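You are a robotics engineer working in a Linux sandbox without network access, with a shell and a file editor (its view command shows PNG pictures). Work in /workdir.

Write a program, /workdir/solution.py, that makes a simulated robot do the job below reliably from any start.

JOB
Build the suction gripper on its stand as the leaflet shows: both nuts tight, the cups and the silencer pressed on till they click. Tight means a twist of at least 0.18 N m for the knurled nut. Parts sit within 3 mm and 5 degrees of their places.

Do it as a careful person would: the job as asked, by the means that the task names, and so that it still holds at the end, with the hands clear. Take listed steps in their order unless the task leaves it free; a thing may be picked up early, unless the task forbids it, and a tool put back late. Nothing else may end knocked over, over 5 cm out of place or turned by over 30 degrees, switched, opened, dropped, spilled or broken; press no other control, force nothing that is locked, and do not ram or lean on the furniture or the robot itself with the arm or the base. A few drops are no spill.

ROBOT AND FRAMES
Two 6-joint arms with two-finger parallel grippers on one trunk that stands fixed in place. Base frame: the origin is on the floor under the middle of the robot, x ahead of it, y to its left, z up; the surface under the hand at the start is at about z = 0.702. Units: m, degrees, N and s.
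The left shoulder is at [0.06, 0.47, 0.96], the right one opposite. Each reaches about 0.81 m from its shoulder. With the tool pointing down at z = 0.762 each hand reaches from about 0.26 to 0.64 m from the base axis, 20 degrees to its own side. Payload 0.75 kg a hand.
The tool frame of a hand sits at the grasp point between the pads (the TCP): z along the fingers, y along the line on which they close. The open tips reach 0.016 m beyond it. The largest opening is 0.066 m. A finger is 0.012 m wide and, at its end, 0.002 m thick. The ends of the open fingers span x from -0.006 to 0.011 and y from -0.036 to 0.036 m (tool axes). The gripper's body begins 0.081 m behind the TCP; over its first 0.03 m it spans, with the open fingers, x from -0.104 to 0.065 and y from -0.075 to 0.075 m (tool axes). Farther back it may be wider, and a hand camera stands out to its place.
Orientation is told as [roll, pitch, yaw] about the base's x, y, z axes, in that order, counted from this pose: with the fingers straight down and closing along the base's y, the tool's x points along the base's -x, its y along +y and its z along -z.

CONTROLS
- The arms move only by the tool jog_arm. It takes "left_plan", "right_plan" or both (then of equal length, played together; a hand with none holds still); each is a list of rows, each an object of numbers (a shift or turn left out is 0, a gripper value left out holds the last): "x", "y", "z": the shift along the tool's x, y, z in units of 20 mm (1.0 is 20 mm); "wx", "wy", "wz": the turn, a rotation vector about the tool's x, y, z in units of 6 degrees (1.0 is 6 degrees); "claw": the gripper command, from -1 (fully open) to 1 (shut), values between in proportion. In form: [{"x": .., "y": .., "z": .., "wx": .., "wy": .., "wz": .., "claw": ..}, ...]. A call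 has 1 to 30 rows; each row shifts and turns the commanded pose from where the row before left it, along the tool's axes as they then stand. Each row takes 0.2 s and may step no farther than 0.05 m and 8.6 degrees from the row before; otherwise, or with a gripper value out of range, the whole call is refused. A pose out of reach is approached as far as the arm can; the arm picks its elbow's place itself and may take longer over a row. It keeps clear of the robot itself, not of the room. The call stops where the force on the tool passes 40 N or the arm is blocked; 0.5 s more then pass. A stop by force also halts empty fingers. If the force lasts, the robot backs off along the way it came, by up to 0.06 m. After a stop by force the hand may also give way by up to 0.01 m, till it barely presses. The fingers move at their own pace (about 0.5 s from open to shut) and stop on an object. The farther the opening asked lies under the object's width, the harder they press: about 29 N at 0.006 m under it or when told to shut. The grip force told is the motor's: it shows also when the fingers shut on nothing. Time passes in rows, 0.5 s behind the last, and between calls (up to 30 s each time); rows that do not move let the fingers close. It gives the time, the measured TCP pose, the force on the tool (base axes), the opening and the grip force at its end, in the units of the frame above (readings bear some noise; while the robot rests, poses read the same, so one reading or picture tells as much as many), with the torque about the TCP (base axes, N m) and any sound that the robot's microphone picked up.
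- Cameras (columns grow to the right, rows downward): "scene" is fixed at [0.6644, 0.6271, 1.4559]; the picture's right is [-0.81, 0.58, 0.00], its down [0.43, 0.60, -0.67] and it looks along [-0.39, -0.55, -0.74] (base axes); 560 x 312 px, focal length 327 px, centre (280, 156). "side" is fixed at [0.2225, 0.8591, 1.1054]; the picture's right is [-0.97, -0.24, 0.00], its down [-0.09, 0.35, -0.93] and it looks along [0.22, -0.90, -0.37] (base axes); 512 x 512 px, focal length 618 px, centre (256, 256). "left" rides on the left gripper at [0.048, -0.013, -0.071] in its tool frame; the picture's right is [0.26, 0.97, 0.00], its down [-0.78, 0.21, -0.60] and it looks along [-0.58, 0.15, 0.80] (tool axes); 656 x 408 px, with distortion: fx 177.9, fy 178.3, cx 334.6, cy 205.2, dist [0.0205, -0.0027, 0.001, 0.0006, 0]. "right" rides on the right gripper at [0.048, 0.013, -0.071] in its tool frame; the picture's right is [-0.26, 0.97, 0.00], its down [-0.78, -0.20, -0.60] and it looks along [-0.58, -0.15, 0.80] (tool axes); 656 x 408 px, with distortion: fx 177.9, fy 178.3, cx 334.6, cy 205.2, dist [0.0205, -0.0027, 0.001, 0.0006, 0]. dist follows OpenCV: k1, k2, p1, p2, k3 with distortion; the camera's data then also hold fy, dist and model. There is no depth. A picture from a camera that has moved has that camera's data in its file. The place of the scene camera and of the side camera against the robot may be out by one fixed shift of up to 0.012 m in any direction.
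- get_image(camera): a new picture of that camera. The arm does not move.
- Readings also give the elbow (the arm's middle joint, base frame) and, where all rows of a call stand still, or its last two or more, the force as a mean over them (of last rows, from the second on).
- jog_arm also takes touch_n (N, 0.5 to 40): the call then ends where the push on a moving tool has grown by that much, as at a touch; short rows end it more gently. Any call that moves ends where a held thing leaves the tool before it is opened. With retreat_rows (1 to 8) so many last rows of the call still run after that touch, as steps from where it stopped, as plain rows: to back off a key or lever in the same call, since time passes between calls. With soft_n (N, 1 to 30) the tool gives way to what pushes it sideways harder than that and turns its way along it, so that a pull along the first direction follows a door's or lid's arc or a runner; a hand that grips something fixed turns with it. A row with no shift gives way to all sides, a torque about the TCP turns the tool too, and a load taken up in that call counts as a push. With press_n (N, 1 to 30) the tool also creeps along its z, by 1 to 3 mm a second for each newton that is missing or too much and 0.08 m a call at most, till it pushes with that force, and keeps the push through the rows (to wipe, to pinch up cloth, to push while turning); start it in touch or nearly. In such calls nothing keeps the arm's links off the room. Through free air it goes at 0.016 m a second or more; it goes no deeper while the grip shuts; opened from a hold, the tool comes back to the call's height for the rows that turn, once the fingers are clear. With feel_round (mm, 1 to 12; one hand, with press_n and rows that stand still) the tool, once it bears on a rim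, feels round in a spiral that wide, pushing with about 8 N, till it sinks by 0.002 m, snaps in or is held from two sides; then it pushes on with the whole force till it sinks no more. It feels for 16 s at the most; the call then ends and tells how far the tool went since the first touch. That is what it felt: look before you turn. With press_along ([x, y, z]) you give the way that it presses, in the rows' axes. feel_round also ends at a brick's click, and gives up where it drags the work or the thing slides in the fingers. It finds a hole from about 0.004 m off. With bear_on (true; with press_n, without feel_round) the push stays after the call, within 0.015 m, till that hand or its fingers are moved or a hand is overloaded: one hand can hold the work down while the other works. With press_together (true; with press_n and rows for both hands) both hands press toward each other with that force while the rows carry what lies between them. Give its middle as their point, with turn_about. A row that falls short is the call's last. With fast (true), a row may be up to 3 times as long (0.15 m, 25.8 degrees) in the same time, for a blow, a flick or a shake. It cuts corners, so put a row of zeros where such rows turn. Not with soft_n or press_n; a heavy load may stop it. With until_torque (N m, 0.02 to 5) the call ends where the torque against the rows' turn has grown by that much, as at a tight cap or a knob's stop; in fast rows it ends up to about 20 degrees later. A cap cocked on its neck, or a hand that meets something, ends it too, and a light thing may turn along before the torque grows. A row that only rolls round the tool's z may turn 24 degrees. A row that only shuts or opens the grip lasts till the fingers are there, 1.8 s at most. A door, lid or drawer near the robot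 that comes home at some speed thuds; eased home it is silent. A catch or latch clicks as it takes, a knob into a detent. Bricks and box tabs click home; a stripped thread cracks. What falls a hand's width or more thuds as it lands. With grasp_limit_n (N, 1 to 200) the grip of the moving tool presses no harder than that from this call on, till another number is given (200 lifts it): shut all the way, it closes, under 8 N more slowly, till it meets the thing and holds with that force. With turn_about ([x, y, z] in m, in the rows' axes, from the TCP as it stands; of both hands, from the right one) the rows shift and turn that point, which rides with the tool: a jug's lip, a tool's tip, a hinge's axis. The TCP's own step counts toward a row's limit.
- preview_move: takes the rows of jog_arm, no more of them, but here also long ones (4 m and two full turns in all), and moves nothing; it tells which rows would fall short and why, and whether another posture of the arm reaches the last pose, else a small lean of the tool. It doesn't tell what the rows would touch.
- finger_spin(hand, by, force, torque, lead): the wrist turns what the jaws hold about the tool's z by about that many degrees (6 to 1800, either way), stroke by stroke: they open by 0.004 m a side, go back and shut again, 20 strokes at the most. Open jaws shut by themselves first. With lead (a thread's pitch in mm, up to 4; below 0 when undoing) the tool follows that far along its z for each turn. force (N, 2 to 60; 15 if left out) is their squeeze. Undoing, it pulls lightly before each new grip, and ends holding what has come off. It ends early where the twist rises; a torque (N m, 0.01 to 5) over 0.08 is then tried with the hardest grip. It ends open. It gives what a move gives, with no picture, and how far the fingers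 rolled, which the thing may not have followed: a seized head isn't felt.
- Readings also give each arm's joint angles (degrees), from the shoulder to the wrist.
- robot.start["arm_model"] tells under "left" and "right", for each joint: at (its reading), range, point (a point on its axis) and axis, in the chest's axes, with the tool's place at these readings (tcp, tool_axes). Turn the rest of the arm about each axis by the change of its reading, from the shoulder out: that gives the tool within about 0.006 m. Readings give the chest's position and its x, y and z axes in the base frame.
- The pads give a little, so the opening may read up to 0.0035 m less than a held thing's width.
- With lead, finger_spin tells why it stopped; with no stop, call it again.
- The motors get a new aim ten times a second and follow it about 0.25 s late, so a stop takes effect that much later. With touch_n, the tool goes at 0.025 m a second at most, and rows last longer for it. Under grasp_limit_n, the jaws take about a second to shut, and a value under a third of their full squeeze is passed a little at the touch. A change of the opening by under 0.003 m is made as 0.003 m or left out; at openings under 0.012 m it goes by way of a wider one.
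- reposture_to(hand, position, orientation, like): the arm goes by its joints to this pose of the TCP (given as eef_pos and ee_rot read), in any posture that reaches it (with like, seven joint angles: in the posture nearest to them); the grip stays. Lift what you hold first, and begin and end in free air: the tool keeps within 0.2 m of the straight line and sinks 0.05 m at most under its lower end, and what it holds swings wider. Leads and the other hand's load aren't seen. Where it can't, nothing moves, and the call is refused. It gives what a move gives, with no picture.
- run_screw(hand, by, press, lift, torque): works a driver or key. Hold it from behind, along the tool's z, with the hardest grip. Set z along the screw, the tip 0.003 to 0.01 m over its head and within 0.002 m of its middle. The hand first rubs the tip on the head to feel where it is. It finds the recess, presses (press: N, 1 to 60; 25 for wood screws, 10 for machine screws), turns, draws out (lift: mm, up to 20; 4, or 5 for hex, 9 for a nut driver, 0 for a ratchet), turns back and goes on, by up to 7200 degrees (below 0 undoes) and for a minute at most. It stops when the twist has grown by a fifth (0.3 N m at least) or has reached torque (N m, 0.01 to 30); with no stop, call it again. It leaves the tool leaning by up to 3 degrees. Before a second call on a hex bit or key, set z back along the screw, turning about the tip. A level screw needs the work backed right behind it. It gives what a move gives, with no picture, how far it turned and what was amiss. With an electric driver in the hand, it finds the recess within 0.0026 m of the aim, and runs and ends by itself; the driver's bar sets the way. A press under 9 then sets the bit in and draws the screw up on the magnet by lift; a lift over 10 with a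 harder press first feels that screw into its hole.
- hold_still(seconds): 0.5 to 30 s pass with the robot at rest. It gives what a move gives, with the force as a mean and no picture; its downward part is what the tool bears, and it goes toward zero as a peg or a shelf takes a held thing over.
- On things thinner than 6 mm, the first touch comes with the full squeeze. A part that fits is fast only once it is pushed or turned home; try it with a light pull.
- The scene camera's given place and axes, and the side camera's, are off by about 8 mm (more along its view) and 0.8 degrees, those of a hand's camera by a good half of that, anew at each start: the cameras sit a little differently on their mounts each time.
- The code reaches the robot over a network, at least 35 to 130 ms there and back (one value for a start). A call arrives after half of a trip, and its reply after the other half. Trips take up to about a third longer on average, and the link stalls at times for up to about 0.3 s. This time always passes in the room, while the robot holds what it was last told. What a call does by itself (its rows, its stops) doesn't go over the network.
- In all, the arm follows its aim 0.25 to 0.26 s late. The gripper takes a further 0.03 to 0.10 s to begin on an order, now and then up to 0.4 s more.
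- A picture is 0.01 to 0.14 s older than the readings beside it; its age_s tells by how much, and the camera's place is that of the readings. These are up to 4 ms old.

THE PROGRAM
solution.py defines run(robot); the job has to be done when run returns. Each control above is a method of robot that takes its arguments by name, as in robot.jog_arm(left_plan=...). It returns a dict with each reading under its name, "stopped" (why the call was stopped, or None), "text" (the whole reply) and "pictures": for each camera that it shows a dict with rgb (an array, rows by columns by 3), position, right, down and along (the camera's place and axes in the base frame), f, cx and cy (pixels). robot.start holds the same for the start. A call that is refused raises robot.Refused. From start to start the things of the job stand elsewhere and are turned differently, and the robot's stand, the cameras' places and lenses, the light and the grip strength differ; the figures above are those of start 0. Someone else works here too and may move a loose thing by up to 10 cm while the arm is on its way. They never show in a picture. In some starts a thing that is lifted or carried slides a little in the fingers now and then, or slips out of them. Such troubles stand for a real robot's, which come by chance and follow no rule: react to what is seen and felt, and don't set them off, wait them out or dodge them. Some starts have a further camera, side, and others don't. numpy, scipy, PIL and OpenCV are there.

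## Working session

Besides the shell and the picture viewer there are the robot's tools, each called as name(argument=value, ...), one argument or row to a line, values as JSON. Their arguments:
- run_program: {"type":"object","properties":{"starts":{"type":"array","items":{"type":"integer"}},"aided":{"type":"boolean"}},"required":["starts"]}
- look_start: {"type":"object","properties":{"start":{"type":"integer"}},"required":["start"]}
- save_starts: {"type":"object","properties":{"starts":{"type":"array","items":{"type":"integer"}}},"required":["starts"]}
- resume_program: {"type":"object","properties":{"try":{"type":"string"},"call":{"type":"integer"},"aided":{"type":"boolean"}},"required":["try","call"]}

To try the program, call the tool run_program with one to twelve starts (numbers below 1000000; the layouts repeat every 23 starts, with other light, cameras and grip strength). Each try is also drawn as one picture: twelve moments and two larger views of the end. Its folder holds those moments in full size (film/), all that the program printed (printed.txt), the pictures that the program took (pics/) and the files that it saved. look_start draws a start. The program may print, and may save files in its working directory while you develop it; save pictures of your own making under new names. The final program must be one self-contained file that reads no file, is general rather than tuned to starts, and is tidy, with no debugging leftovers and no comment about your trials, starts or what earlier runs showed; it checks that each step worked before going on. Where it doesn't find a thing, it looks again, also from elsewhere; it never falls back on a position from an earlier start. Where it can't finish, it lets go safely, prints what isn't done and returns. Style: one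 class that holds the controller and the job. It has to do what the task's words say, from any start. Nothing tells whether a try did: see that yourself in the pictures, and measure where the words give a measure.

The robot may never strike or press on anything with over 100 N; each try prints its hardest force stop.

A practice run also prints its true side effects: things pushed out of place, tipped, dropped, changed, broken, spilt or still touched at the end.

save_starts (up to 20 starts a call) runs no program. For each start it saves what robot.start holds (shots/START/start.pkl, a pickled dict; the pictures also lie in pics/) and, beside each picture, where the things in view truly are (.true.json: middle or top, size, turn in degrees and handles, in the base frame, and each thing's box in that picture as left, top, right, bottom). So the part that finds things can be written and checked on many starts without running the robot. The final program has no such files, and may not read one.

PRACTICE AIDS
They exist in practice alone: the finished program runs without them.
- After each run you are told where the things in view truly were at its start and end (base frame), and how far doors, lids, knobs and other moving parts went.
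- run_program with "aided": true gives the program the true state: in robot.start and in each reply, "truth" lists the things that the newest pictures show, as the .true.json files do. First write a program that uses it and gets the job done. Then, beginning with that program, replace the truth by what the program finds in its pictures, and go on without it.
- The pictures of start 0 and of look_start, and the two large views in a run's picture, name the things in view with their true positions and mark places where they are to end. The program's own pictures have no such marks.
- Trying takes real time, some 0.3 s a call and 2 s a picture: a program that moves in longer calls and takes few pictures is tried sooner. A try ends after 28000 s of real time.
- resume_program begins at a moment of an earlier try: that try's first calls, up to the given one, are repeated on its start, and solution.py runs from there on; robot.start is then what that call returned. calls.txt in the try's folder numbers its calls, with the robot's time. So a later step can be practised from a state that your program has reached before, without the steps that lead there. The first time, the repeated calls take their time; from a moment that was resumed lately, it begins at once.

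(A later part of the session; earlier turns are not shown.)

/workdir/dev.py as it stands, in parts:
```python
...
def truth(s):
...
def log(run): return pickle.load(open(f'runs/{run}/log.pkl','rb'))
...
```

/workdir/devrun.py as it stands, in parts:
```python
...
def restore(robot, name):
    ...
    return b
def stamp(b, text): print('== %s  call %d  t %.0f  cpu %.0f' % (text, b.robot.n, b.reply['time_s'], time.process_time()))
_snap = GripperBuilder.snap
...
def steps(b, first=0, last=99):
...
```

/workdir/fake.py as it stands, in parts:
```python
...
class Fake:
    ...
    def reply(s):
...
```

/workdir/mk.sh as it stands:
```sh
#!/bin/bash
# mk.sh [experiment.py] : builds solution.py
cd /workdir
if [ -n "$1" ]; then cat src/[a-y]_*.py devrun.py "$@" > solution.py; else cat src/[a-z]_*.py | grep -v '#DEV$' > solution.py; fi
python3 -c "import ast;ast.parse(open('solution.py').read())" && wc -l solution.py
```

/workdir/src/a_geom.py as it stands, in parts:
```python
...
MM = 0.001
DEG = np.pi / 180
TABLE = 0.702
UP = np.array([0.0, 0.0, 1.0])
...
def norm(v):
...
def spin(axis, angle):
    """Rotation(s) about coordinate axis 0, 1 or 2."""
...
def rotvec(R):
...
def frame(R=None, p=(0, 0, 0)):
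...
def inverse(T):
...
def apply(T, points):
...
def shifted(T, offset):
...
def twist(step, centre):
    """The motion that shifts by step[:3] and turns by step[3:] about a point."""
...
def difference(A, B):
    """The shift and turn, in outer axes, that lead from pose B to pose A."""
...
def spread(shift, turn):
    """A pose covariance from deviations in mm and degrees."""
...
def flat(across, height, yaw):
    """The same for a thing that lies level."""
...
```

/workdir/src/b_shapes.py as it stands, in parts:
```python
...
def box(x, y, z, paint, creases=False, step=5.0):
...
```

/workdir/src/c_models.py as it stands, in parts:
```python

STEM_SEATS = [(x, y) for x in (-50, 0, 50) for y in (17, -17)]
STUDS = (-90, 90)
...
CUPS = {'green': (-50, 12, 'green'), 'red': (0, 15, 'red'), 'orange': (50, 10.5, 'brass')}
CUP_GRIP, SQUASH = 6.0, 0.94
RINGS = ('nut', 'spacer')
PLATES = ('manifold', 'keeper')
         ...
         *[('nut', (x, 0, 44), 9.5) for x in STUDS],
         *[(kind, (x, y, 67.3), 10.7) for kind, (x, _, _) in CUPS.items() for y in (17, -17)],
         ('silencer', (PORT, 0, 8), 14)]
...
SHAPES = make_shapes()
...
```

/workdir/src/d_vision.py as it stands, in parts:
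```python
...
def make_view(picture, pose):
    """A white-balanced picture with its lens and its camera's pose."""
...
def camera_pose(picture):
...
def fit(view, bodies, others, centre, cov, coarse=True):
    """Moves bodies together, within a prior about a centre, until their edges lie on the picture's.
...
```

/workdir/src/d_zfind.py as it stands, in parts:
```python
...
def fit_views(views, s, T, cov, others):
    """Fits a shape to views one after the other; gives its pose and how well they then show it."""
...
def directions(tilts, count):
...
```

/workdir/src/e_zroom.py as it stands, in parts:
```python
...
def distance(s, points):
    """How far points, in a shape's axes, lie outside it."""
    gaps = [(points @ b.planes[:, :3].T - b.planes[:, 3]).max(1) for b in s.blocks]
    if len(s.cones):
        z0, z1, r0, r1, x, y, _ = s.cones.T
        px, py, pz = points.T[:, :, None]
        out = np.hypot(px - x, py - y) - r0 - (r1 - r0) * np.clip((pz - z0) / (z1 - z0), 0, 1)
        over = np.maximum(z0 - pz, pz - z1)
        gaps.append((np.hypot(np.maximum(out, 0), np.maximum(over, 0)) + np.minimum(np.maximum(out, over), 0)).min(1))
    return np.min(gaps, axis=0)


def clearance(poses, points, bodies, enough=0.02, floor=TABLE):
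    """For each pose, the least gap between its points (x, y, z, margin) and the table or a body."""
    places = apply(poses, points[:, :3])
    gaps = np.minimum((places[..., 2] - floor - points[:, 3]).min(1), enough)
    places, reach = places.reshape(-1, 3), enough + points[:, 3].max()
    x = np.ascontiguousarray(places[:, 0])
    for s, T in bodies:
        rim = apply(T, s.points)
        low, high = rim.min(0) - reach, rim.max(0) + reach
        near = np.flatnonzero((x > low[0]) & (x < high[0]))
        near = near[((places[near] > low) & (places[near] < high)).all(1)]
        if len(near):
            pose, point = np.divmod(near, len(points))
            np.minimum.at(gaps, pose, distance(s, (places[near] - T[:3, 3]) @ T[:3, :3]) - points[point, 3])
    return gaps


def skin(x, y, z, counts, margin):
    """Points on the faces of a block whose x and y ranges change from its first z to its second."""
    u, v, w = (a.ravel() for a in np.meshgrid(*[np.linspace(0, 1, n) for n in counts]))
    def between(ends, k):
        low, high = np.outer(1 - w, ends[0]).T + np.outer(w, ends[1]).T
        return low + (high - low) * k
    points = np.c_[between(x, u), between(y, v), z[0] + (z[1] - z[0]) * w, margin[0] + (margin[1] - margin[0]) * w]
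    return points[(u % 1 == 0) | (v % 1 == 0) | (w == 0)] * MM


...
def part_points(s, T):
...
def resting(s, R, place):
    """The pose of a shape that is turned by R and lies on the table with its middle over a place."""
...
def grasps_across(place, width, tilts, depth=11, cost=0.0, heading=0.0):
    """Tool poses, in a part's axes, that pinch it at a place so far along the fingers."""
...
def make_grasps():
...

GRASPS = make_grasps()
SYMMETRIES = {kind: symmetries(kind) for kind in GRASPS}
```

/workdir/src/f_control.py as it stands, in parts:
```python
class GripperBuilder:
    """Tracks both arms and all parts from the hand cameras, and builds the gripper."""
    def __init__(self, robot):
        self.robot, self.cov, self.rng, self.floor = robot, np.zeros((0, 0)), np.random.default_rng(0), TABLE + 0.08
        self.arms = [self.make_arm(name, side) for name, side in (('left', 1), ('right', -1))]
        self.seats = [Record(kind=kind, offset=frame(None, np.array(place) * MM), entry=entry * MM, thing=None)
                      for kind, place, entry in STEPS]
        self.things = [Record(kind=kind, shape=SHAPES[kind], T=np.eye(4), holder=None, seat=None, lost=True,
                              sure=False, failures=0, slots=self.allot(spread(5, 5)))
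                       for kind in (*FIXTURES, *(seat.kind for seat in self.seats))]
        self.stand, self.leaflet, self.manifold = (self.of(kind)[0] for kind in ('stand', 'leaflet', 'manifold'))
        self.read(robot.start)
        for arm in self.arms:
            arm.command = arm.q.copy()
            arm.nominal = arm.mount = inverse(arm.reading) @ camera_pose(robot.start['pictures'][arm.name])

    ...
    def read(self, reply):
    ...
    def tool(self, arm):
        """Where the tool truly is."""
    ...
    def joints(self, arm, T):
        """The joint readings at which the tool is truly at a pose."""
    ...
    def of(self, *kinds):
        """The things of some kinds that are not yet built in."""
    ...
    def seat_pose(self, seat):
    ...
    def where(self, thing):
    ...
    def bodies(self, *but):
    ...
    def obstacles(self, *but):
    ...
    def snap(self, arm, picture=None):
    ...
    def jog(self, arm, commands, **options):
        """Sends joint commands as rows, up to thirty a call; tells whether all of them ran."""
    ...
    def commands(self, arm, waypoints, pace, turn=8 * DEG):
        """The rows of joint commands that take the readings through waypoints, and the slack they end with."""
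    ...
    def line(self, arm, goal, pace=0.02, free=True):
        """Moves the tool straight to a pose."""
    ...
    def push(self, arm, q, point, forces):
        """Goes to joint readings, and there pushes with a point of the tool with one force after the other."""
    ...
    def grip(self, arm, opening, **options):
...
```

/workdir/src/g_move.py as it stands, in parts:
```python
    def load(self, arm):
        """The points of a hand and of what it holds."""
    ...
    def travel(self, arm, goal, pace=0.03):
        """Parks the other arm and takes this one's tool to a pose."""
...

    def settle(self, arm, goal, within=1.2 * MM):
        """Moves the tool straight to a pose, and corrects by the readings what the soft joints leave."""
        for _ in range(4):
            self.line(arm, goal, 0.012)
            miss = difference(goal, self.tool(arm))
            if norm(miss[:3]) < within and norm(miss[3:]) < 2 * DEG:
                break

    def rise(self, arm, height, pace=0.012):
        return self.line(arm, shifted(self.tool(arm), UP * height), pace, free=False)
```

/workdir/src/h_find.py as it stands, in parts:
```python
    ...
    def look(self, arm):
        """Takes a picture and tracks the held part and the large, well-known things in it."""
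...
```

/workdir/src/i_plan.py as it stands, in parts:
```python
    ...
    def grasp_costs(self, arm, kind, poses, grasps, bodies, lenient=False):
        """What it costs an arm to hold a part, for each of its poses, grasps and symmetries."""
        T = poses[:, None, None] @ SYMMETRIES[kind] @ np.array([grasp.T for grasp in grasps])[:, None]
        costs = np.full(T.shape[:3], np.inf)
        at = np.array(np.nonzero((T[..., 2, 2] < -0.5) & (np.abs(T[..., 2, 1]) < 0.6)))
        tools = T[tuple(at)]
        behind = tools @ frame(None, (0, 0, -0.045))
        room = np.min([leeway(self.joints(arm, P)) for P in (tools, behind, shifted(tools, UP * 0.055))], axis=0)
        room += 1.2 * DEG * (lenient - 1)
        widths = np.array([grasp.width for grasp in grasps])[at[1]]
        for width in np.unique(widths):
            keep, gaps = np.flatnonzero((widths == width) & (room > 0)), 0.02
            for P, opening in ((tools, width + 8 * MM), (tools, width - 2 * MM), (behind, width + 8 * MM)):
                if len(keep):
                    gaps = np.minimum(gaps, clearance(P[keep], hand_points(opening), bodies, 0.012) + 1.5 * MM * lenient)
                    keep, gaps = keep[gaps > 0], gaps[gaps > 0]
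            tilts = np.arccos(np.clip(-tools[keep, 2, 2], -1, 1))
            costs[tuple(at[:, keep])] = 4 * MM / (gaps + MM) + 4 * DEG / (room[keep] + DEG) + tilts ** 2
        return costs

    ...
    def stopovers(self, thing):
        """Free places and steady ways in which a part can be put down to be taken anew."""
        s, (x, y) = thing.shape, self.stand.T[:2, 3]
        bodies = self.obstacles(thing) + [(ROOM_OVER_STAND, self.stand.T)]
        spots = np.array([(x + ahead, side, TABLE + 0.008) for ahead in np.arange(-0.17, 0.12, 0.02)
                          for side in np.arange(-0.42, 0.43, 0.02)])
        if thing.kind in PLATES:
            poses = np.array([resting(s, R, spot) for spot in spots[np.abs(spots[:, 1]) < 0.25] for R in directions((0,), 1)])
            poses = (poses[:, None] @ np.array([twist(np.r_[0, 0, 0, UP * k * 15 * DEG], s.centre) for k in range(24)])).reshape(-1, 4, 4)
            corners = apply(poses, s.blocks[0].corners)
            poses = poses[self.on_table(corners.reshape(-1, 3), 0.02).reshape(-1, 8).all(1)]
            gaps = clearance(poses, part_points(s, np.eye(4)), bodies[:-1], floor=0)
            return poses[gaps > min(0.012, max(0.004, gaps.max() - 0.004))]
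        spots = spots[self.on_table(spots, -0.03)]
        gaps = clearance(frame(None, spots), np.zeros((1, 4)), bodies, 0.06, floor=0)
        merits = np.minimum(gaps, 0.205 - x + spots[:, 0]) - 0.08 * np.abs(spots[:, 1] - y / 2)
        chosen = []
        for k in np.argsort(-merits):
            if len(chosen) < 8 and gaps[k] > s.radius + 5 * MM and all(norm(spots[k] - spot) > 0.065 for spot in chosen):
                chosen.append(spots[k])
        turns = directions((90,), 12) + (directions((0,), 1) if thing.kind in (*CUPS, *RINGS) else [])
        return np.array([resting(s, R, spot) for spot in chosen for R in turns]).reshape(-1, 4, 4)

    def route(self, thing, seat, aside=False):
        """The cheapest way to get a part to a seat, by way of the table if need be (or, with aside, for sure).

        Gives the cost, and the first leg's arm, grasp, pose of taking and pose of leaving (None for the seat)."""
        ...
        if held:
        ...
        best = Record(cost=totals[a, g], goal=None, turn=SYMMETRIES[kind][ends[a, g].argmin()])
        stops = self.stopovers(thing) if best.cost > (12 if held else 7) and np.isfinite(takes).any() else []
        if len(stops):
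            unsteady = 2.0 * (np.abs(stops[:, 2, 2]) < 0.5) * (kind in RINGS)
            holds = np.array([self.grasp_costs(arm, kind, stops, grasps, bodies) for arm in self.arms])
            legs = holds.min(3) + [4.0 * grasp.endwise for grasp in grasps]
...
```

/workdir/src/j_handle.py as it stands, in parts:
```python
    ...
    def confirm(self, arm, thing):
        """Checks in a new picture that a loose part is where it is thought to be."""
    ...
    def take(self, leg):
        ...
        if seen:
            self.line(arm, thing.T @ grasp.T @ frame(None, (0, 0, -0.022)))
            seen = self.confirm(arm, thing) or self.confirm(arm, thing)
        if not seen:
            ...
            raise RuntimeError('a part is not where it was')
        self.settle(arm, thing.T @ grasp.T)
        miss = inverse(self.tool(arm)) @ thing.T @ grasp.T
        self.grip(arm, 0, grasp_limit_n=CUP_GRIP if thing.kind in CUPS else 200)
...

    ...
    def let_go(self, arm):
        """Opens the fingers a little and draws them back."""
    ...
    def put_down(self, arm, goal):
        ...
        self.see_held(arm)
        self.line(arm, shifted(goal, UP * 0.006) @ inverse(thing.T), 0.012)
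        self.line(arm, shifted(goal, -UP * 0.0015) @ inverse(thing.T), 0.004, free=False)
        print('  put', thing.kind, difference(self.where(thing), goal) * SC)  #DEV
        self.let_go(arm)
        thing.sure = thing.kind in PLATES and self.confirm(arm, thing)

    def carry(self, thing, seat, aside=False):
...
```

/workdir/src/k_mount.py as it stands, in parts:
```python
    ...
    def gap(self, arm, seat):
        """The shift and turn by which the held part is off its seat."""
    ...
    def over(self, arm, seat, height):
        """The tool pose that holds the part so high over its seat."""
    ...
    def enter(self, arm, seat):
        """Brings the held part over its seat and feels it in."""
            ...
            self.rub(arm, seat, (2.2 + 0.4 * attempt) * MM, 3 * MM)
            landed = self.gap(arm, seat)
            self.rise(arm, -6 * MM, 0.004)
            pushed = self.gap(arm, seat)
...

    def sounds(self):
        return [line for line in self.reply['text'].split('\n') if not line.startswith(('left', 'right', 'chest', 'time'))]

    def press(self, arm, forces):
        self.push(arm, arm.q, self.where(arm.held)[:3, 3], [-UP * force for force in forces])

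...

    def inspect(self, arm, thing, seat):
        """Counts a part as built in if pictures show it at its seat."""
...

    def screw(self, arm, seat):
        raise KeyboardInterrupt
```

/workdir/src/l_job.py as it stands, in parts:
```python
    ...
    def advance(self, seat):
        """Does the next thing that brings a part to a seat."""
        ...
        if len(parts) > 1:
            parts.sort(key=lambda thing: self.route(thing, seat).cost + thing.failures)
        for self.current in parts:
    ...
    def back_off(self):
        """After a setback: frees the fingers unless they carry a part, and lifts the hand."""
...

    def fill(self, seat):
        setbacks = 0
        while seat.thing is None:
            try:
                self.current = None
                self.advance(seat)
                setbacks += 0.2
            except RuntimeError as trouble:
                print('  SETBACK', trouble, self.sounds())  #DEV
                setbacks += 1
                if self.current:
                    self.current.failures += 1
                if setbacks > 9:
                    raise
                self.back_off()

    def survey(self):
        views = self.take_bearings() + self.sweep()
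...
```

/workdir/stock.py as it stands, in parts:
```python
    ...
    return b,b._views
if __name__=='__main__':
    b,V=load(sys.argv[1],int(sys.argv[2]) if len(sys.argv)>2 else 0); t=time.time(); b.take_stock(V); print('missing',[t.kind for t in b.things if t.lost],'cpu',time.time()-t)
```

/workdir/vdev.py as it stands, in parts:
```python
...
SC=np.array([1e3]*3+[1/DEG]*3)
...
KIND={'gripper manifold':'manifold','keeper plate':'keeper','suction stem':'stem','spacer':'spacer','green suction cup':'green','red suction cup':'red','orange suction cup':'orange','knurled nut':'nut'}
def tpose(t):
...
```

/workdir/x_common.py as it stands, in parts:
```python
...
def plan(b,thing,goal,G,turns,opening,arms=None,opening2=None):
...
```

```bash
cd /workdir; python3 - <<'E'
def sub(p,*pairs):
    s=open(p).read()
    for a,b in pairs:
        if isinstance(a,tuple): i=s.index(a[0]); j=s.index(a[1],i) if a[1] else len(s); s=s[:i]+b+s[j:]
        else:
            assert a in s,(p,a); s=s.replace(a,b)
    open(p,'w').write(s)
open('/workdir/ed.py','w').write('''def sub(p,*pairs):
    p='/workdir/'+p; s=open(p).read()
    for a,b in pairs:
        if isinstance(a,tuple): i=s.index(a[0]); j=s.index(a[1],i) if a[1] else len(s); s=s[:i]+b+s[j:]
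        else:
            assert a in s,(p,a); s=s.replace(a,b)
    open(p,'w').write(s)
''')
sub('src/c_models.py',
 ("STEM_SEATS = [(x, y) for x in (-50, 0, 50) for y in (17, -17)]","STEM_SEATS = [(x, y) for y in (17, -17) for x in (-50, 0, 50)]"),
 ("for kind, (x, _, _) in CUPS.items() for y in (17, -17)],","for y in (17, -17) for kind, (x, _, _) in CUPS.items()],"),
 ("RINGS = (","LYING_TILTS = {'stem': 95.5, 'silencer': 91, 'green': 87, 'red': 87, 'orange': 87, 'nut': 90, 'spacer': 90}\nPITCH = 1 * MM\nRINGS = ("))
sub('src/i_plan.py',
 ("        room += 1.2 * DEG * (lenient - 1)\n","        room -= 0 if lenient else 4 * DEG\n"),
 ("        turns = directions((90,), 12) + (directions((0,), 1) if thing.kind in (*CUPS, *RINGS) else [])\n",
  "        turns = directions((LYING_TILTS[thing.kind],), 12) + directions((0,), 1)\n"),
 ("            unsteady = 2.0 * (np.abs(stops[:, 2, 2]) < 0.5) * (kind in RINGS)\n",
  "            lying = np.abs(stops[:, 2, 2]) < 0.5\n            unsteady = 2.0 * lying * (kind in (*RINGS, 'stem')) + 2.0 * ~lying * (kind == 'silencer')\n"))
sub('src/g_move.py',
 (("    def settle(","    def rise("),'''    def settle(self, arm, goal, within=1.2 * MM, pace=0.012):
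        """Moves the tool straight to a pose, and corrects by the readings what the soft joints leave."""
        for _ in range(4):
            miss = difference(goal, self.tool(arm))
            if norm(miss[:3]) < within and norm(miss[3:]) < 2 * DEG:
                break
            self.line(arm, goal, pace)

'''))
sub('src/j_handle.py',
 ("""            self.line(arm, thing.T @ grasp.T @ frame(None, (0, 0, -0.022)))
""","""            self.settle(arm, thing.T @ grasp.T @ frame(None, (0, 0, -0.026)), 3 * MM)
"""),
 ("""        self.settle(arm, thing.T @ grasp.T)
""","""        self.settle(arm, thing.T @ grasp.T @ frame(None, (0, 0, -0.024)), 2.5 * MM)
        self.settle(arm, thing.T @ grasp.T, pace=0.006)
"""),
 ("""        self.line(arm, shifted(goal, UP * 0.006) @ inverse(thing.T), 0.012)
        self.line(arm, shifted(goal, -UP * 0.0015) @ inverse(thing.T), 0.004, free=False)
""","""        self.line(arm, shifted(goal, UP * 0.008) @ inverse(thing.T), 0.012)
        self.look(arm)
        self.line(arm, shifted(goal, -UP * 0.0015) @ inverse(thing.T), 0.003, free=False)
"""),
 ("""        thing.sure = thing.kind in PLATES and self.confirm(arm, thing)
""","""        thing.failures += 0.2
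        thing.sure = self.confirm(arm, thing) and (thing.kind in PLATES or thing.T[2, 2] > 0.99)
"""))
sub('src/k_mount.py',
 (("            landed = self.gap(arm, seat)\n","    def sounds"),'''            print('   RUB', seat.kind, attempt, self.gap(arm, seat) * SC - np.eye(6)[2] * seat.entry * 1e3)  #DEV
            for _ in range(2):
                self.rise(arm, -5 * MM, 0.004)
                self.look(arm)
                depth = seat.entry - self.gap(arm, seat)[2]
                print('   pushed', self.gap(arm, seat) * SC - np.eye(6)[2] * seat.entry * 1e3, self.reply[arm.name + '_wrist_force'], self.sounds())  #DEV
                if depth > 6 * MM or seat.kind in ('nut', 'silencer', *CUPS):
                    return
                if depth < 2.5 * MM:
                    break
            self.rise(arm, clear - seat.entry + depth + 2 * MM)
        raise RuntimeError('a part did not go in')

'''),
 ("('left', 'right', 'chest', 'time')","('left', 'right', 'chest', 'time', 'stops so far')"),
 (("    def press(","    def inspect("),'''    def press(self, arm, goal, point):
        """Pushes down toward a tool pose, harder and harder, till a click is heard."""
        q = self.joints(arm, goal)
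        for force in (6, 12, 18, 24, 30):
            done = self.push(arm, q, point, [-UP * force * share for share in (0.7, 0.85, 1, 1, 1)])
            print('   press', force, difference(self.tool(arm), goal) * SC, self.reply[arm.name + '_wrist_force'], 'w %.1f' % (arm.width * 1e3), self.sounds())  #DEV
            clicked = 'click' in self.reply['text']
            if clicked or not done:
                break
        self.ease(arm)
        return clicked

    def ease(self, arm):
        """Takes the push off a hand."""
        self.jog(arm, self.commands(arm, [arm.q], 0.01)[0])

    def mount(self, arm, seat):
        """Fits the held part on its seat, lets go and checks that it sits there."""
        self.enter(arm, seat)
        if seat.kind == 'nut':
            return self.screw(arm, seat)
        if seat.kind in (*CUPS, 'silencer'):
            self.grip(arm, 0, grasp_limit_n=200)
            self.press(arm, self.over(arm, seat, 0), self.where(arm.held)[:3, 3])
            self.snap(arm)  #DEV
        else:
            for _ in range(3):
                self.rise(arm, -self.gap(arm, seat)[2] - 3 * MM, 0.005)
                self.look(arm)
                print('   home', self.gap(arm, seat) * SC, self.reply[arm.name + '_wrist_force'], self.sounds())  #DEV
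                if self.gap(arm, seat)[2] < 2.5 * MM:
                    break
            self.ease(arm)
        self.inspect(arm, self.let_go(arm), seat)

'''),
 (("    def screw(",None),'''    def window(self, arm, thing, pose, grasp):
        """The tool's turns about a nut (clockwise, in steps of 15 degrees) through which a grasp can go in one stroke."""
        costs = self.grasp_costs(arm, 'nut', pose[None], [grasp], self.obstacles(thing), True)[0, 0, :24]
        q, runs = self.joints(arm, pose @ SYMMETRIES['nut'][:24] @ grasp.T), []
        for first in range(24):
            run = []
            for k in range(first, first - 14, -1):
                if costs[k] > 4 or (run and np.abs(q[k] - q[k + 1]).max() > 30 * DEG):
                    break
                run.append(k)
            runs.append(run)
        return np.array(max(runs, key=lambda run: len(run) - 0.1 * costs[run].sum())) * 15 * DEG

    def orbit(self, arm, pose, grasp, first, last, sink=0.0, **options):
        """Takes the tool round a nut's axis from one turn to another, sinking so far on the way."""
        shares = np.linspace(0, 1, int(abs(last - first) / (7.4 * DEG)) + 2)[1:]
        poses = pose @ frame(spin(2, first + (last - first) * shares), np.outer(shares, -UP * sink)) @ grasp
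        return self.jog(arm, self.commands(arm, self.joints(arm, poses), 0.03)[0], **options)

    def nut_height(self, arm, thing, seat, height):
        """How high a picture shows a nut over its seat."""
        view, pose = self.look(arm), shifted(self.seat_pose(seat), UP * height)
        found = fit_views([view], thing.shape, pose, spread(np.array([0.2, 0.2, 2.5]), 1), self.bodies(thing))
        print('   nut q %.2f' % found.quality, difference(found.T, self.seat_pose(seat)) * SC)  #DEV
        return found.T[2, 3] - self.seat_pose(seat)[2, 3] if found.quality > 0.3 else None

    def screw(self, arm, seat):
        thing, height = arm.held, seat.entry
        pose = shifted(self.seat_pose(seat), UP * (height - 3 * MM))
        self.orbit(arm, pose, inverse(thing.T), 0, -60 * DEG, 0.5 * MM)
        self.look(arm)
        print('   first', self.gap(arm, seat) * SC, self.reply[arm.name + '_wrist_force'], self.reply[arm.name + '_moment'], self.sounds())  #DEV
        self.let_go(arm)
        self.nut_height(arm, thing, seat, height)
        options = [(other, grasp, self.window(other, thing, self.seat_pose(seat), grasp))
                   for other in self.arms for grasp in TURNING_GRASPS]
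        print('   windows', [len(o[2]) for o in options])  #DEV
        arm, grasp, turns = max(options, key=lambda option: len(option[2]) - option[1].cost + (option[0] is arm))
        first, last, stops, turned = turns[0], turns[-1], 0, 0.0
        at = lambda turn: shifted(self.seat_pose(seat), UP * height) @ frame(spin(2, turn)) @ grasp.T
        self.grip(arm, grasp.width + 14 * MM)
        self.travel(arm, at(first) @ frame(None, (0, 0, -0.03)))
        while stops < 3 and turned < 26 * np.pi:
            seen = self.nut_height(arm, thing, seat, height)
            height = max(height if seen is None else (height + seen) / 2, 0)
            self.settle(arm, at(first), 1.5 * MM, 0.006)
            self.grip(arm, 0)
            self.jog(arm, [arm.command])
            start = self.tool(arm)
            done = self.orbit(arm, shifted(self.seat_pose(seat), UP * height), grasp.T, first, last, 1.5 * MM, until_torque=0.3)
            stroke = np.mod(-rotvec(self.tool(arm)[:3, :3] @ start[:3, :3].T)[2] + 0.5, 2 * np.pi) - 0.5
            turned, stops = turned + stroke, 0 if done else stops + 1
            print('   stroke %.0f total %.0f h %.1f w %.1f' % (stroke / DEG, turned / DEG, height * 1e3, arm.width * 1e3), (self.tool(arm)[:3, 3] - at(first - stroke)[:3, 3]) * 1e3, self.reply[arm.name + '_wrist_force'], self.reply[arm.name + '_moment'], self.sounds())  #DEV
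            height = max(height - PITCH * stroke / (2 * np.pi), 0)
            self.grip(arm, grasp.width + 14 * MM)
            self.orbit(arm, shifted(self.seat_pose(seat), UP * height), grasp.T, first - stroke, first)
        self.line(arm, self.tool(arm) @ frame(None, (0, 0, -0.045)), 0.012, free=False)
        self.inspect(arm, thing, seat)
'''))
sub('src/e_zroom.py',("GRASPS = make_grasps()\n","GRASPS = make_grasps()\nTURNING_GRASPS = [Record(**{**vars(grasp), 'cost': abs(tilt) / 10}) for tilt in range(-20, 41, 10)\n                  for grasp in grasps_across((0, 0, 9), 26, [tilt], 12)]\n"))
sub('src/l_job.py',(("    def fill(","    def survey"),'''    def fill(self, seat):
        """Goes on, through a limited number of legs and setbacks, till a seat has its part."""
        for _ in range(MOST_TRIES):
            try:
                self.current = None
                self.advance(seat)
            except RuntimeError as trouble:
                print('  SETBACK', trouble, self.sounds())  #DEV
                self.trouble = trouble
                if self.current:
                    self.current.failures += 1
                self.back_off()
            if seat.thing:
                return
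        raise RuntimeError(f'too many tries ({self.trouble})')

'''))
sub('src/c_models.py',("PITCH = ","MOST_TRIES = 18\nPITCH = "))
sub('src/f_control.py',("        self.read(robot.start)\n","        self.current = self.trouble = None\n        self.read(robot.start)\n"))
E
cat > e13.py <<'E'
LIMIT=1300+1500
def experiment(robot):
    b=restore(robot,'/workdir/runs/017_start3/ckend_536.pkl'); robot.n=536; b.trouble=None
    globals()['MOST_TRIES']=4
    for k in (12,18,14,10):
        try: steps(b,k,k+1)
        except RuntimeError as e: print('FAILED',k,e)
E
./mk.sh e13.py; tail -3 runs/017_start3/calls.txt | cut -c1-200
cat > /tmp/stands.py <<'E'
import sys; sys.path.insert(0,'/workdir')
from vdev import *
out={}
for n in range(23):
    st=pickle.load(open(f'/workdir/shots/{n}/start.pkl','rb')); p=st['pictures']['scene']; v=make_view(p,camera_pose(p)); R=[]
    for x in (.355,.405,.455,.505,.555,.605):
        for y in np.arange(-.23,.18,.05):
            T=frame(spin(2,-np.pi/2),(x,y,TABLE)); f=fit(v,[(SHAPES['stand'],T)],[],T[:3,3],flat(12,6,1)); R.append((f.merit,x,round(y,3),(f.motion@T)[:2,3]))
    R.sort(key=lambda r:-r[0]); out[n]=R[0][1:3]; print(n,[(int(r[0]),r[1],float(r[2])) for r in R[:2]],R[0][3]*1e3)
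pickle.dump(out,open('/workdir/stands.pkl','wb'))
E
python3 /tmp/stands.py
```

```text
1801 solution.py
534 860.8 s jog_arm
535 862.2 s jog_arm
536 862.3 s get_image
0 [(250, 0.455, 0.12), (240, 0.455, 0.07)] [456.39  88.29]
1 [(129, 0.505, 0.07), (67, 0.455, 0.07)] [493.69  71.45]
2 [(222, 0.505, -0.03), (220, 0.555, -0.03)] [516.91 -36.05]
3 [(253, 0.555, 0.02), (249, 0.505, 0.02)] [526.5   12.49]
4 [(255, 0.455, 0.07), (255, 0.505, 0.07)] [475.27  76.11]
5 [(249, 0.555, -0.03), (249, 0.505, -0.03)] [535.52 -20.45]
6 [(189, 0.555, 0.02), (188, 0.555, -0.03)] [541.1   23.82]
7 [(239, 0.555, 0.02), (238, 0.555, -0.03)] [563.23 -14.26]
8 [(302, 0.505, -0.03), (302, 0.505, 0.02)] [505.65  -6.05]
9 [(248, 0.355, 0.07), (245, 0.405, 0.02)] [390.21  68.09]
10 [(266, 0.455, -0.08), (14, 0.405, -0.08)] [448.61 -77.94]
11 [(187, 0.455, -0.08), (185, 0.455, -0.13)] [445.8  -98.59]
12 [(121, 0.455, 0.02), (119, 0.405, 0.02)] [445.31   1.64]
13 [(220, 0.405, -0.03), (218, 0.455, -0.03)] [452.45 -29.76]
14 [(252, 0.455, -0.23), (246, 0.505, -0.18)] [ 514.29 -182.  ]
15 [(112, 0.405, 0.07), (111, 0.455, 0.07)] [433.76  69.4 ]
16 [(223, 0.505, 0.02), (219, 0.505, 0.07)] [515.52  33.92]
17 [(230, 0.555, 0.12), (226, 0.505, 0.12)] [513.95 134.23]
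18 [(225, 0.455, -0.03), (223, 0.455, -0.08)] [460.31 -65.17]
19 [(239, 0.455, 0.07), (-16, 0.605, -0.13)] [442.38  61.06]
20 [(296, 0.505, 0.02), (291, 0.505, 0.07)] [479.02  19.09]
21 [(257, 0.405, 0.02), (257, 0.405, -0.03)] [405.37  -2.09]
22 [(263, 0.605, -0.08), (257, 0.555, -0.08)] [ 561.46 -118.  ]
```

```bash
cd /workdir; cat > plan.py <<'E'
# offline planner test: python3 plan.py 0 1 2 ...   (kinematics only)
from vdev import *
import io,contextlib
STANDS=pickle.load(open('/workdir/stands.pkl','rb'))
STANDS.update({0:(.455,.07),3:(.505,.02),2:(.505,-.03),4:(.455,.07),9:(.405,.07),14:(.505,-.18),7:(.555,-.03),13:(.455,-.03),21:(.405,.02),22:(.555,-.13),18:(.455,-.08),15:(.455,.07),12:(.455,.02)})
def build(n,seed=0):
    st=pickle.load(open(f'/workdir/shots/{n}/start.pkl','rb')); b=GripperBuilder(Record(start=st)); rng=np.random.default_rng(n+100*seed)
    def put(kind,T): t=next(t for t in b.of(kind) if t.lost); t.T,t.lost,t.sure=T,False,True; return t
    put('stand',frame(spin(2,-np.pi/2),(*STANDS[n],TABLE))); put('leaflet',b.stand.T@frame(None,(0.02,0.11,0)))
    tr=truth(n); stems=[]
    for t in tr:
        k=KIND.get(t['name']); c=np.array(t['centre'])
        if k=='manifold': put(k,tpose(t))
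        elif k=='keeper': put(k,tpose(t)); put('feet',shifted(tpose(t),-UP*.014))
        elif k in('stem','spacer'): put(k,frame(None,c-SHAPES[k].centre)); stems.append(c); yaw=t['yaw']
        elif k:
            best=None
            for h in rng.random(30)*2*np.pi:
                R=spin(2,h)@spin(1,t['tilt']*DEG); T=frame(R,c-R@SHAPES[k].centre); g=clearance(T[None],part_points(SHAPES[k],np.eye(4)),b.bodies(),floor=0)[0]
                if best is None or g>best[0]: best=g,T
                if g>0.001: break
            put(k,best[1])
    R=spin(2,(yaw+90)*DEG); put('rack',frame(R,np.r_[np.mean(stems,0)[:2],TABLE]+R@[.025,0,0]))
    for t in b.things:
        while t.lost and t.kind!='board':
            p=np.array([b.stand.T[0,3]+rng.uniform(-.18,.1),rng.uniform(.15,.45) if t.kind=='silencer' else rng.uniform(-.45,-.1),0])
            T=resting(t.shape,spin(2,rng.random()*6.3)@spin(1,DEG*(91 if t.kind=='silencer' else rng.choice([0,0,90]))),p)
            if clearance(T[None],part_points(t.shape,np.eye(4)),b.obstacles(),floor=0)[0]>.006: t.T,t.lost,t.sure=T,False,True
    b.log=[]
    def take(leg):
        arm,t=leg.arm,leg.thing; t.T=t.T@leg.start; arm.held,t.holder,t.grasp=t,arm,leg.grasp
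        t.T=twist(np.r_[rng.normal()*MM,0,rng.normal()*MM,0,rng.normal()*(0.7 if t.kind in PLATES else 2)*DEG,0],leg.grasp.pinch)@inverse(leg.grasp.T); b.log.append('%s%s%.0f'%(t.kind[:3],leg.arm.name[0].upper(),leg.cost))
    def put_down(arm,goal): t=arm.held; arm.held=t.holder=None; t.T=goal@twist(np.r_[rng.normal(size=2)*2*MM*(goal[2,2]>.9),0,0,0,0],np.zeros(3)); t.failures+=.2; b.log.append('v' if goal[2,2]>.9 else '_')
    def mount(arm,seat):
        t=arm.held; tool=b.seat_pose(seat)@inverse(t.T); arm.held=t.holder=None; t.T=b.seat_pose(seat); b.log[-1]+='(%.0f)'%(np.arccos(-tool[2,2])/DEG)
        if seat.kind=='nut': b.log[-1]+='w%d'%(15*max(len(b.window(a,t,t.T,g)) for a in b.arms for g in TURNING_GRASPS)-15)
        t.seat,seat.thing=seat,t
    b.take,b.put_down,b.mount=take,put_down,mount; b.back_off=lambda:b.log.append('!'); b.sounds=lambda:''
    return b
if __name__=='__main__':
    for n in map(int,sys.argv[1:]):
        b=build(n%23,n//23); t0=time.process_time(); res='ok'
        with contextlib.redirect_stdout(io.StringIO()):
            try:
                for k,seat in enumerate(b.seats): b.fill(seat)
            except RuntimeError as e: res='FAIL %d %s %s'%(k,seat.kind,e)
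        print(n,STANDS[n%23],res,'cpu %.0f'%(time.process_time()-t0),' '.join(b.log[:70]),flush=True)
E
timeout 100 python3 plan.py 14 && (nohup python3 plan.py $(seq 0 22) > /tmp/plan.txt 2>&1 &)
```

```text
(no output)
```

```bash
cd /workdir; ps aux --sort=-%cpu | head -4 | cut -c1-150; cat > /tmp/prof.py <<'E'
import sys; sys.path.insert(0,'/workdir')
from plan import *
import cProfile,pstats,signal
def h(*a): raise KeyboardInterrupt
signal.signal(signal.SIGALRM,h); signal.alarm(40)
pr=cProfile.Profile(); pr.enable()
try:
    b=build(14); print('built')
    for s in b.seats: b.fill(s)
except KeyboardInterrupt: pass
pr.disable(); print(b.log); pstats.Stats(pr).sort_stats('tottime').print_stats(6)
E
python3 /tmp/prof.py 2>&1 | cut -c1-150 | tail -50
```

```text
USER       PID %CPU %MEM    VSZ   RSS TTY      STAT START   TIME COMMAND
root         1  0.2  0.3  65580 13528 ?        S<Ll 07:01   1:53 /process_api --firecracker-init --addr 0.0.0.0:2024 --max-ws-buffer-size 32768 --bloc
root      5250  0.1  0.0      0     0 ?        I    18:09   0:00 [kdamond.0]
built
  route red [ 483. -256.  728.] 5.1 right beta 0 h 17 (array([ 395., -220.,  702.]), array([0., 0., 1.]))
  route red held 4.5 right beta 4 h 18 (array([ 335., -160.,  702.]), array([0., 0., 1.]))
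  route manifold [476.  33. 729.] 9.2 left beta 30 h 13 (array([395. ,   0. , 701.5]), array([0., 0., 1.]))
  route manifold held 6.6 left beta 26 h 13 (array([405.  ,  -2.68, 701.5 ]), array([0., 0., 1.]))
  route manifold [394.99 -21.3  728.5 ] 2.3 right beta -10 h 13 seat
  route manifold held 1.1 right beta 9 h 12 seat
  route stem [362. 180. 745.] 5.9 left beta -10 h 48 (array([374.98, -20.  , 702.  ]), array([0., 0., 1.]))
  route stem [368. 132. 745.] 2.9 right beta 40 h 48 seat
  route stem [412. 185. 745.] 5.9 left beta 0 h 48 (array([374.98,  60.  , 702.  ]), array([0., 0., 1.]))
  route stem [417. 137. 745.] 4.5 right beta 50 h 48 seat
  route stem [462. 190. 745.] 5.9 left beta -10 h 48 (array([374.98, -20.  , 702.  ]), array([0., 0., 1.]))
  route stem [467. 143. 745.] 5.9 left beta -10 h 48 (array([374.98, -20.  , 702.  ]), array([0., 0., 1.]))
  route stem [368. 132. 745.] 2.9 right beta 40 h 48 seat
  route stem held 1.5 right beta 34 h 48 seat
  route stem [362. 180. 745.] 5.9 left beta -10 h 48 (array([374.98, -20.  , 702.  ]), array([0., 0., 1.]))
  route stem [412. 185. 745.] 5.9 left beta -10 h 48 (array([374.98, -20.  , 702.  ]), array([0., 0., 1.]))
  route stem [417. 137. 745.] 4.4 right beta 50 h 48 seat
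  route stem [462. 190. 745.] 5.9 left beta -10 h 48 (array([374.98, -20.  , 702.  ]), array([0., 0., 1.]))
  route stem [467. 143. 745.] 5.9 left beta -10 h 48 (array([374.98, -20.  , 702.  ]), array([0., 0., 1.]))
  route stem [417. 137. 745.] 4.4 right beta 50 h 48 seat
  route stem held 1.8 right beta 39 h 48 seat
  route stem [362. 180. 745.] 5.8 left beta -10 h 48 (array([374.98, -20.  , 702.  ]), array([0., 0., 1.]))
  route stem [412. 185. 745.] 5.8 left beta -10 h 48 (array([374.98, -20.  , 702.  ]), array([0., 0., 1.]))
  route stem [462. 190. 745.] 5.9 left beta -10 h 48 (array([374.98, -20.  , 702.  ]), array([0., 0., 1.]))
  route stem [467. 143. 745.] 5.9 left beta -10 h 48 (array([374.98, -20.  , 702.  ]), array([0., 0., 1.]))
  route stem [362. 180. 745.] 5.8 left beta -10 h 48 (array([374.98, -20.  , 702.  ]), array([0., 0., 1.]))
  route stem held 5.3 left beta -8 h 49 (array([374.98, -20.  , 702.  ]), array([0., 0., 1.]))
  route stem [374.71 -20.28 739.  ] 1.8 right beta 10 h 48 seat
['redR5', 'v', 'manL9', 'v', 'manR2(10)', 'steR3(43)', 'steR4(53)', 'steL6', 'v']
         852601 function calls (852424 primitive calls) in 40.001 seconds

   Ordered by: internal time
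   List reduced from 274 to 6 due to restriction <6>

   ncalls  tottime  percall  cumtime  percall filename:lineno(function)
      850   24.472    0.029   38.915    0.046 /workdir/src/e_zroom.py:17(clearance)
    70527   10.624    0.000   10.624    0.000 {method 'reduce' of 'numpy.ufunc' objects}
     5010    1.271    0.000    2.250    0.000 /workdir/src/e_zroom.py:5(distance)
    16709    1.078    0.000    1.118    0.000 /workdir/src/a_geom.py:64(apply)
    16068    1.052    0.000    1.052    0.000 {method 'nonzero' of 'numpy.ndarray' objects}
      533    0.365    0.001    0.572    0.001 /workdir/src/e_arm.py:35(joint_angles)
```

```bash
cd /workdir; python3 - <<'E'
from ed import sub
sub('src/e_zroom.py',(("    places = apply(poses, points[:, :3])\n","def skin("),'''    x, y, z = (poses[:, :3].transpose(1, 0, 2) @ np.c_[points[:, :3], np.ones(len(points))].T).astype(np.float32)
    gaps, reach = np.minimum((z - points[:, 3]).min(1) - floor, enough), enough + points[:, 3].max()
    x, y, z, index = x.ravel(), y.ravel(), z.ravel(), np.arange(x.size)
    boxes = [(rim.min(0) - reach, rim.max(0) + reach, s, T) for s, T in bodies for rim in [apply(T, s.points)]]
    for k, (low, high, s, T) in enumerate(sorted(boxes, key=lambda box: -box[1][2])):
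        if k in (2, 3, 8):
            keep = z < high[2]
            x, y, z, index = x[keep], y[keep], z[keep], index[keep]
        low, high = low.astype(np.float32), high.astype(np.float32)
        near = np.flatnonzero((x > low[0]) & (x < high[0]) & (y > low[1]) & (y < high[1]) & (z < high[2]))
        if len(near):
            pose, point = np.divmod(index[near], len(points))
            places = np.c_[x[near], y[near], z[near]]
            np.minimum.at(gaps, pose, distance(s, (places - T[:3, 3]) @ T[:3, :3]) - points[point, 3])
    return gaps


'''),
("gaps = [(points @ b.planes[:, :3].T - b.planes[:, 3]).max(1) for b in s.blocks]","gaps = [(b.planes[:, :3] @ points.T - b.planes[:, 3:]).max(0) for b in s.blocks]"),
("z0, z1, r0, r1, x, y, _ = s.cones.T\n        px, py, pz = points.T[:, :, None]","z0, z1, r0, r1, x, y, _ = s.cones.T[:, :, None]\n        px, py, pz = points.T"),
("np.minimum(np.maximum(out, over), 0)).min(1))","np.minimum(np.maximum(out, over), 0)).min(0))"))
sub('src/i_plan.py',("def route(self, thing, seat, aside=False):","def route(self, thing, seat, aside=False, direct=False):"),
("        stops = self.stopovers(thing) if best.cost > (12 if held else 7) and np.isfinite(takes).any() else []\n",
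 "        if direct:\n            return min(best.cost, 8 + takes.min())\n        stops = self.stopovers(thing) if best.cost > (12 if held else 7) and np.isfinite(takes).any() else []\n"))
sub('src/l_job.py',("self.route(thing, seat).cost + thing.failures","self.route(thing, seat, direct=True) + thing.failures"))
E
python3 /tmp/prof.py 2>&1 | cut -c1-250 | tail -16
```

```text
  route silencer held 1.1 right beta -33 h 30 seat
['redR5', 'v', 'manL9', 'v', 'manR2(10)', 'steR3(43)', 'steR4(53)', 'steL6', 'v', 'steR2(9)', 'steL6', 'v', 'steR2(13)', 'steL6', 'v', 'steR2(14)', 'steL6', 'v', 'steR2(8)', 'spaL8', 'v', 'spaR3(10)', 'spaL8', 'v', 'spaR2(12)', 'keeR3(0)', 'nutR3(11)
         2032834 function calls (2032567 primitive calls) in 8.605 seconds

   Ordered by: internal time
   List reduced from 282 to 6 due to restriction <6>

   ncalls  tottime  percall  cumtime  percall filename:lineno(function)
     1767    3.083    0.002    6.991    0.004 /workdir/src/e_zroom.py:17(clearance)
    10821    1.898    0.000    2.109    0.000 /workdir/src/e_zroom.py:5(distance)
   111169    0.754    0.000    0.754    0.000 {method 'reduce' of 'numpy.ufunc' objects}
     1450    0.462    0.000    0.742    0.001 /workdir/src/e_arm.py:35(joint_angles)
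    33176    0.401    0.000    0.401    0.000 {method 'nonzero' of 'numpy.ndarray' objects}
      465    0.342    0.001    8.100    0.017 cls:509(grasp_costs)
```

```bash
cd /workdir; ./mk.sh e13.py; (nohup python3 plan.py $(seq 0 22) > /tmp/plan.txt 2>&1 &)
```

```text
1805 solution.py
```

resume_program(
  try="017_start3",
  call=536,
  aided=true,
)

```text
start 3: the program ran to its end; ended at 1026 s after 92 calls; force stops 0; side effects: sg stem2 is still touched; sg stem4 is still touched; picture: runs/018_start3/film.png
truly, at the start (base frame, m): gripper manifold middle [0.456, 0.22, 0.729], turned -4.0 degrees; keeper plate middle [0.489, -0.216, 0.72], turned 2.0 degrees; suction stem middle [0.356, 0.367, 0.745], turned -96.0 degrees; suction stem middle [0.351, 0.319, 0.745], turned -96.0 degrees; suction stem middle [0.406, 0.362, 0.745], turned -96.0 degrees; suction stem middle [0.401, 0.314, 0.745], turned -96.0 degrees; suction stem middle [0.456, 0.357, 0.745], turned -96.0 degrees; suction stem middle [0.451, 0.309, 0.745], turned -96.0 degrees; spacer middle [0.506, 0.351, 0.733], turned -96.0 degrees; spacer middle [0.501, 0.304, 0.733], turned -96.0 degrees; green suction cup middle [0.357, -0.009, 0.713], turned 157.0 degrees; green suction cup middle [0.551, -0.16, 0.718], turned -65.0 degrees; red suction cup middle [0.394, -0.082, 0.718], turned 19.0 degrees; red suction cup middle [0.316, -0.087, 0.718], turned 50.0 degrees; orange suction cup middle [0.441, -0.105, 0.716], turned 170.0 degrees; orange suction cup middle [0.52, -0.059, 0.722], turned 60.0 degrees
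truly, at the end (base frame, m): gripper manifold middle [0.505, 0.0, 0.759], turned -90.0 degrees; keeper plate middle [0.505, 0.02, 0.772], turned 90.0 degrees; suction stem middle [0.487, -0.03, 0.773], turned 134.0 degrees; suction stem middle [0.521, -0.03, 0.773], turned 135.0 degrees; suction stem middle [0.522, 0.07, 0.773], turned 121.0 degrees; suction stem middle [0.488, 0.07, 0.773], turned 149.0 degrees; suction stem middle [0.522, 0.02, 0.773], turned 134.0 degrees; suction stem middle [0.488, 0.02, 0.773], turned 179.0 degrees; spacer middle [0.504, -0.07, 0.761], turned 107.0 degrees; spacer middle [0.505, 0.11, 0.761], turned -85.0 degrees; green suction cup middle [0.528, 0.065, 0.825], turned 17.0 degrees; green suction cup middle [0.551, -0.16, 0.718], turned -65.0 degrees; red suction cup middle [0.394, -0.082, 0.718], turned 19.0 degrees; red suction cup middle [0.316, -0.087, 0.718], turned 50.0 degrees; orange suction cup middle [0.441, -0.105, 0.716], turned 170.0 degrees; orange suction cup middle [0.355, -0.14, 0.712], turned -138.0 degrees
Refused: row 11 steps farther than a row can; nothing moved

calls 627 real 273 cpu 18
```

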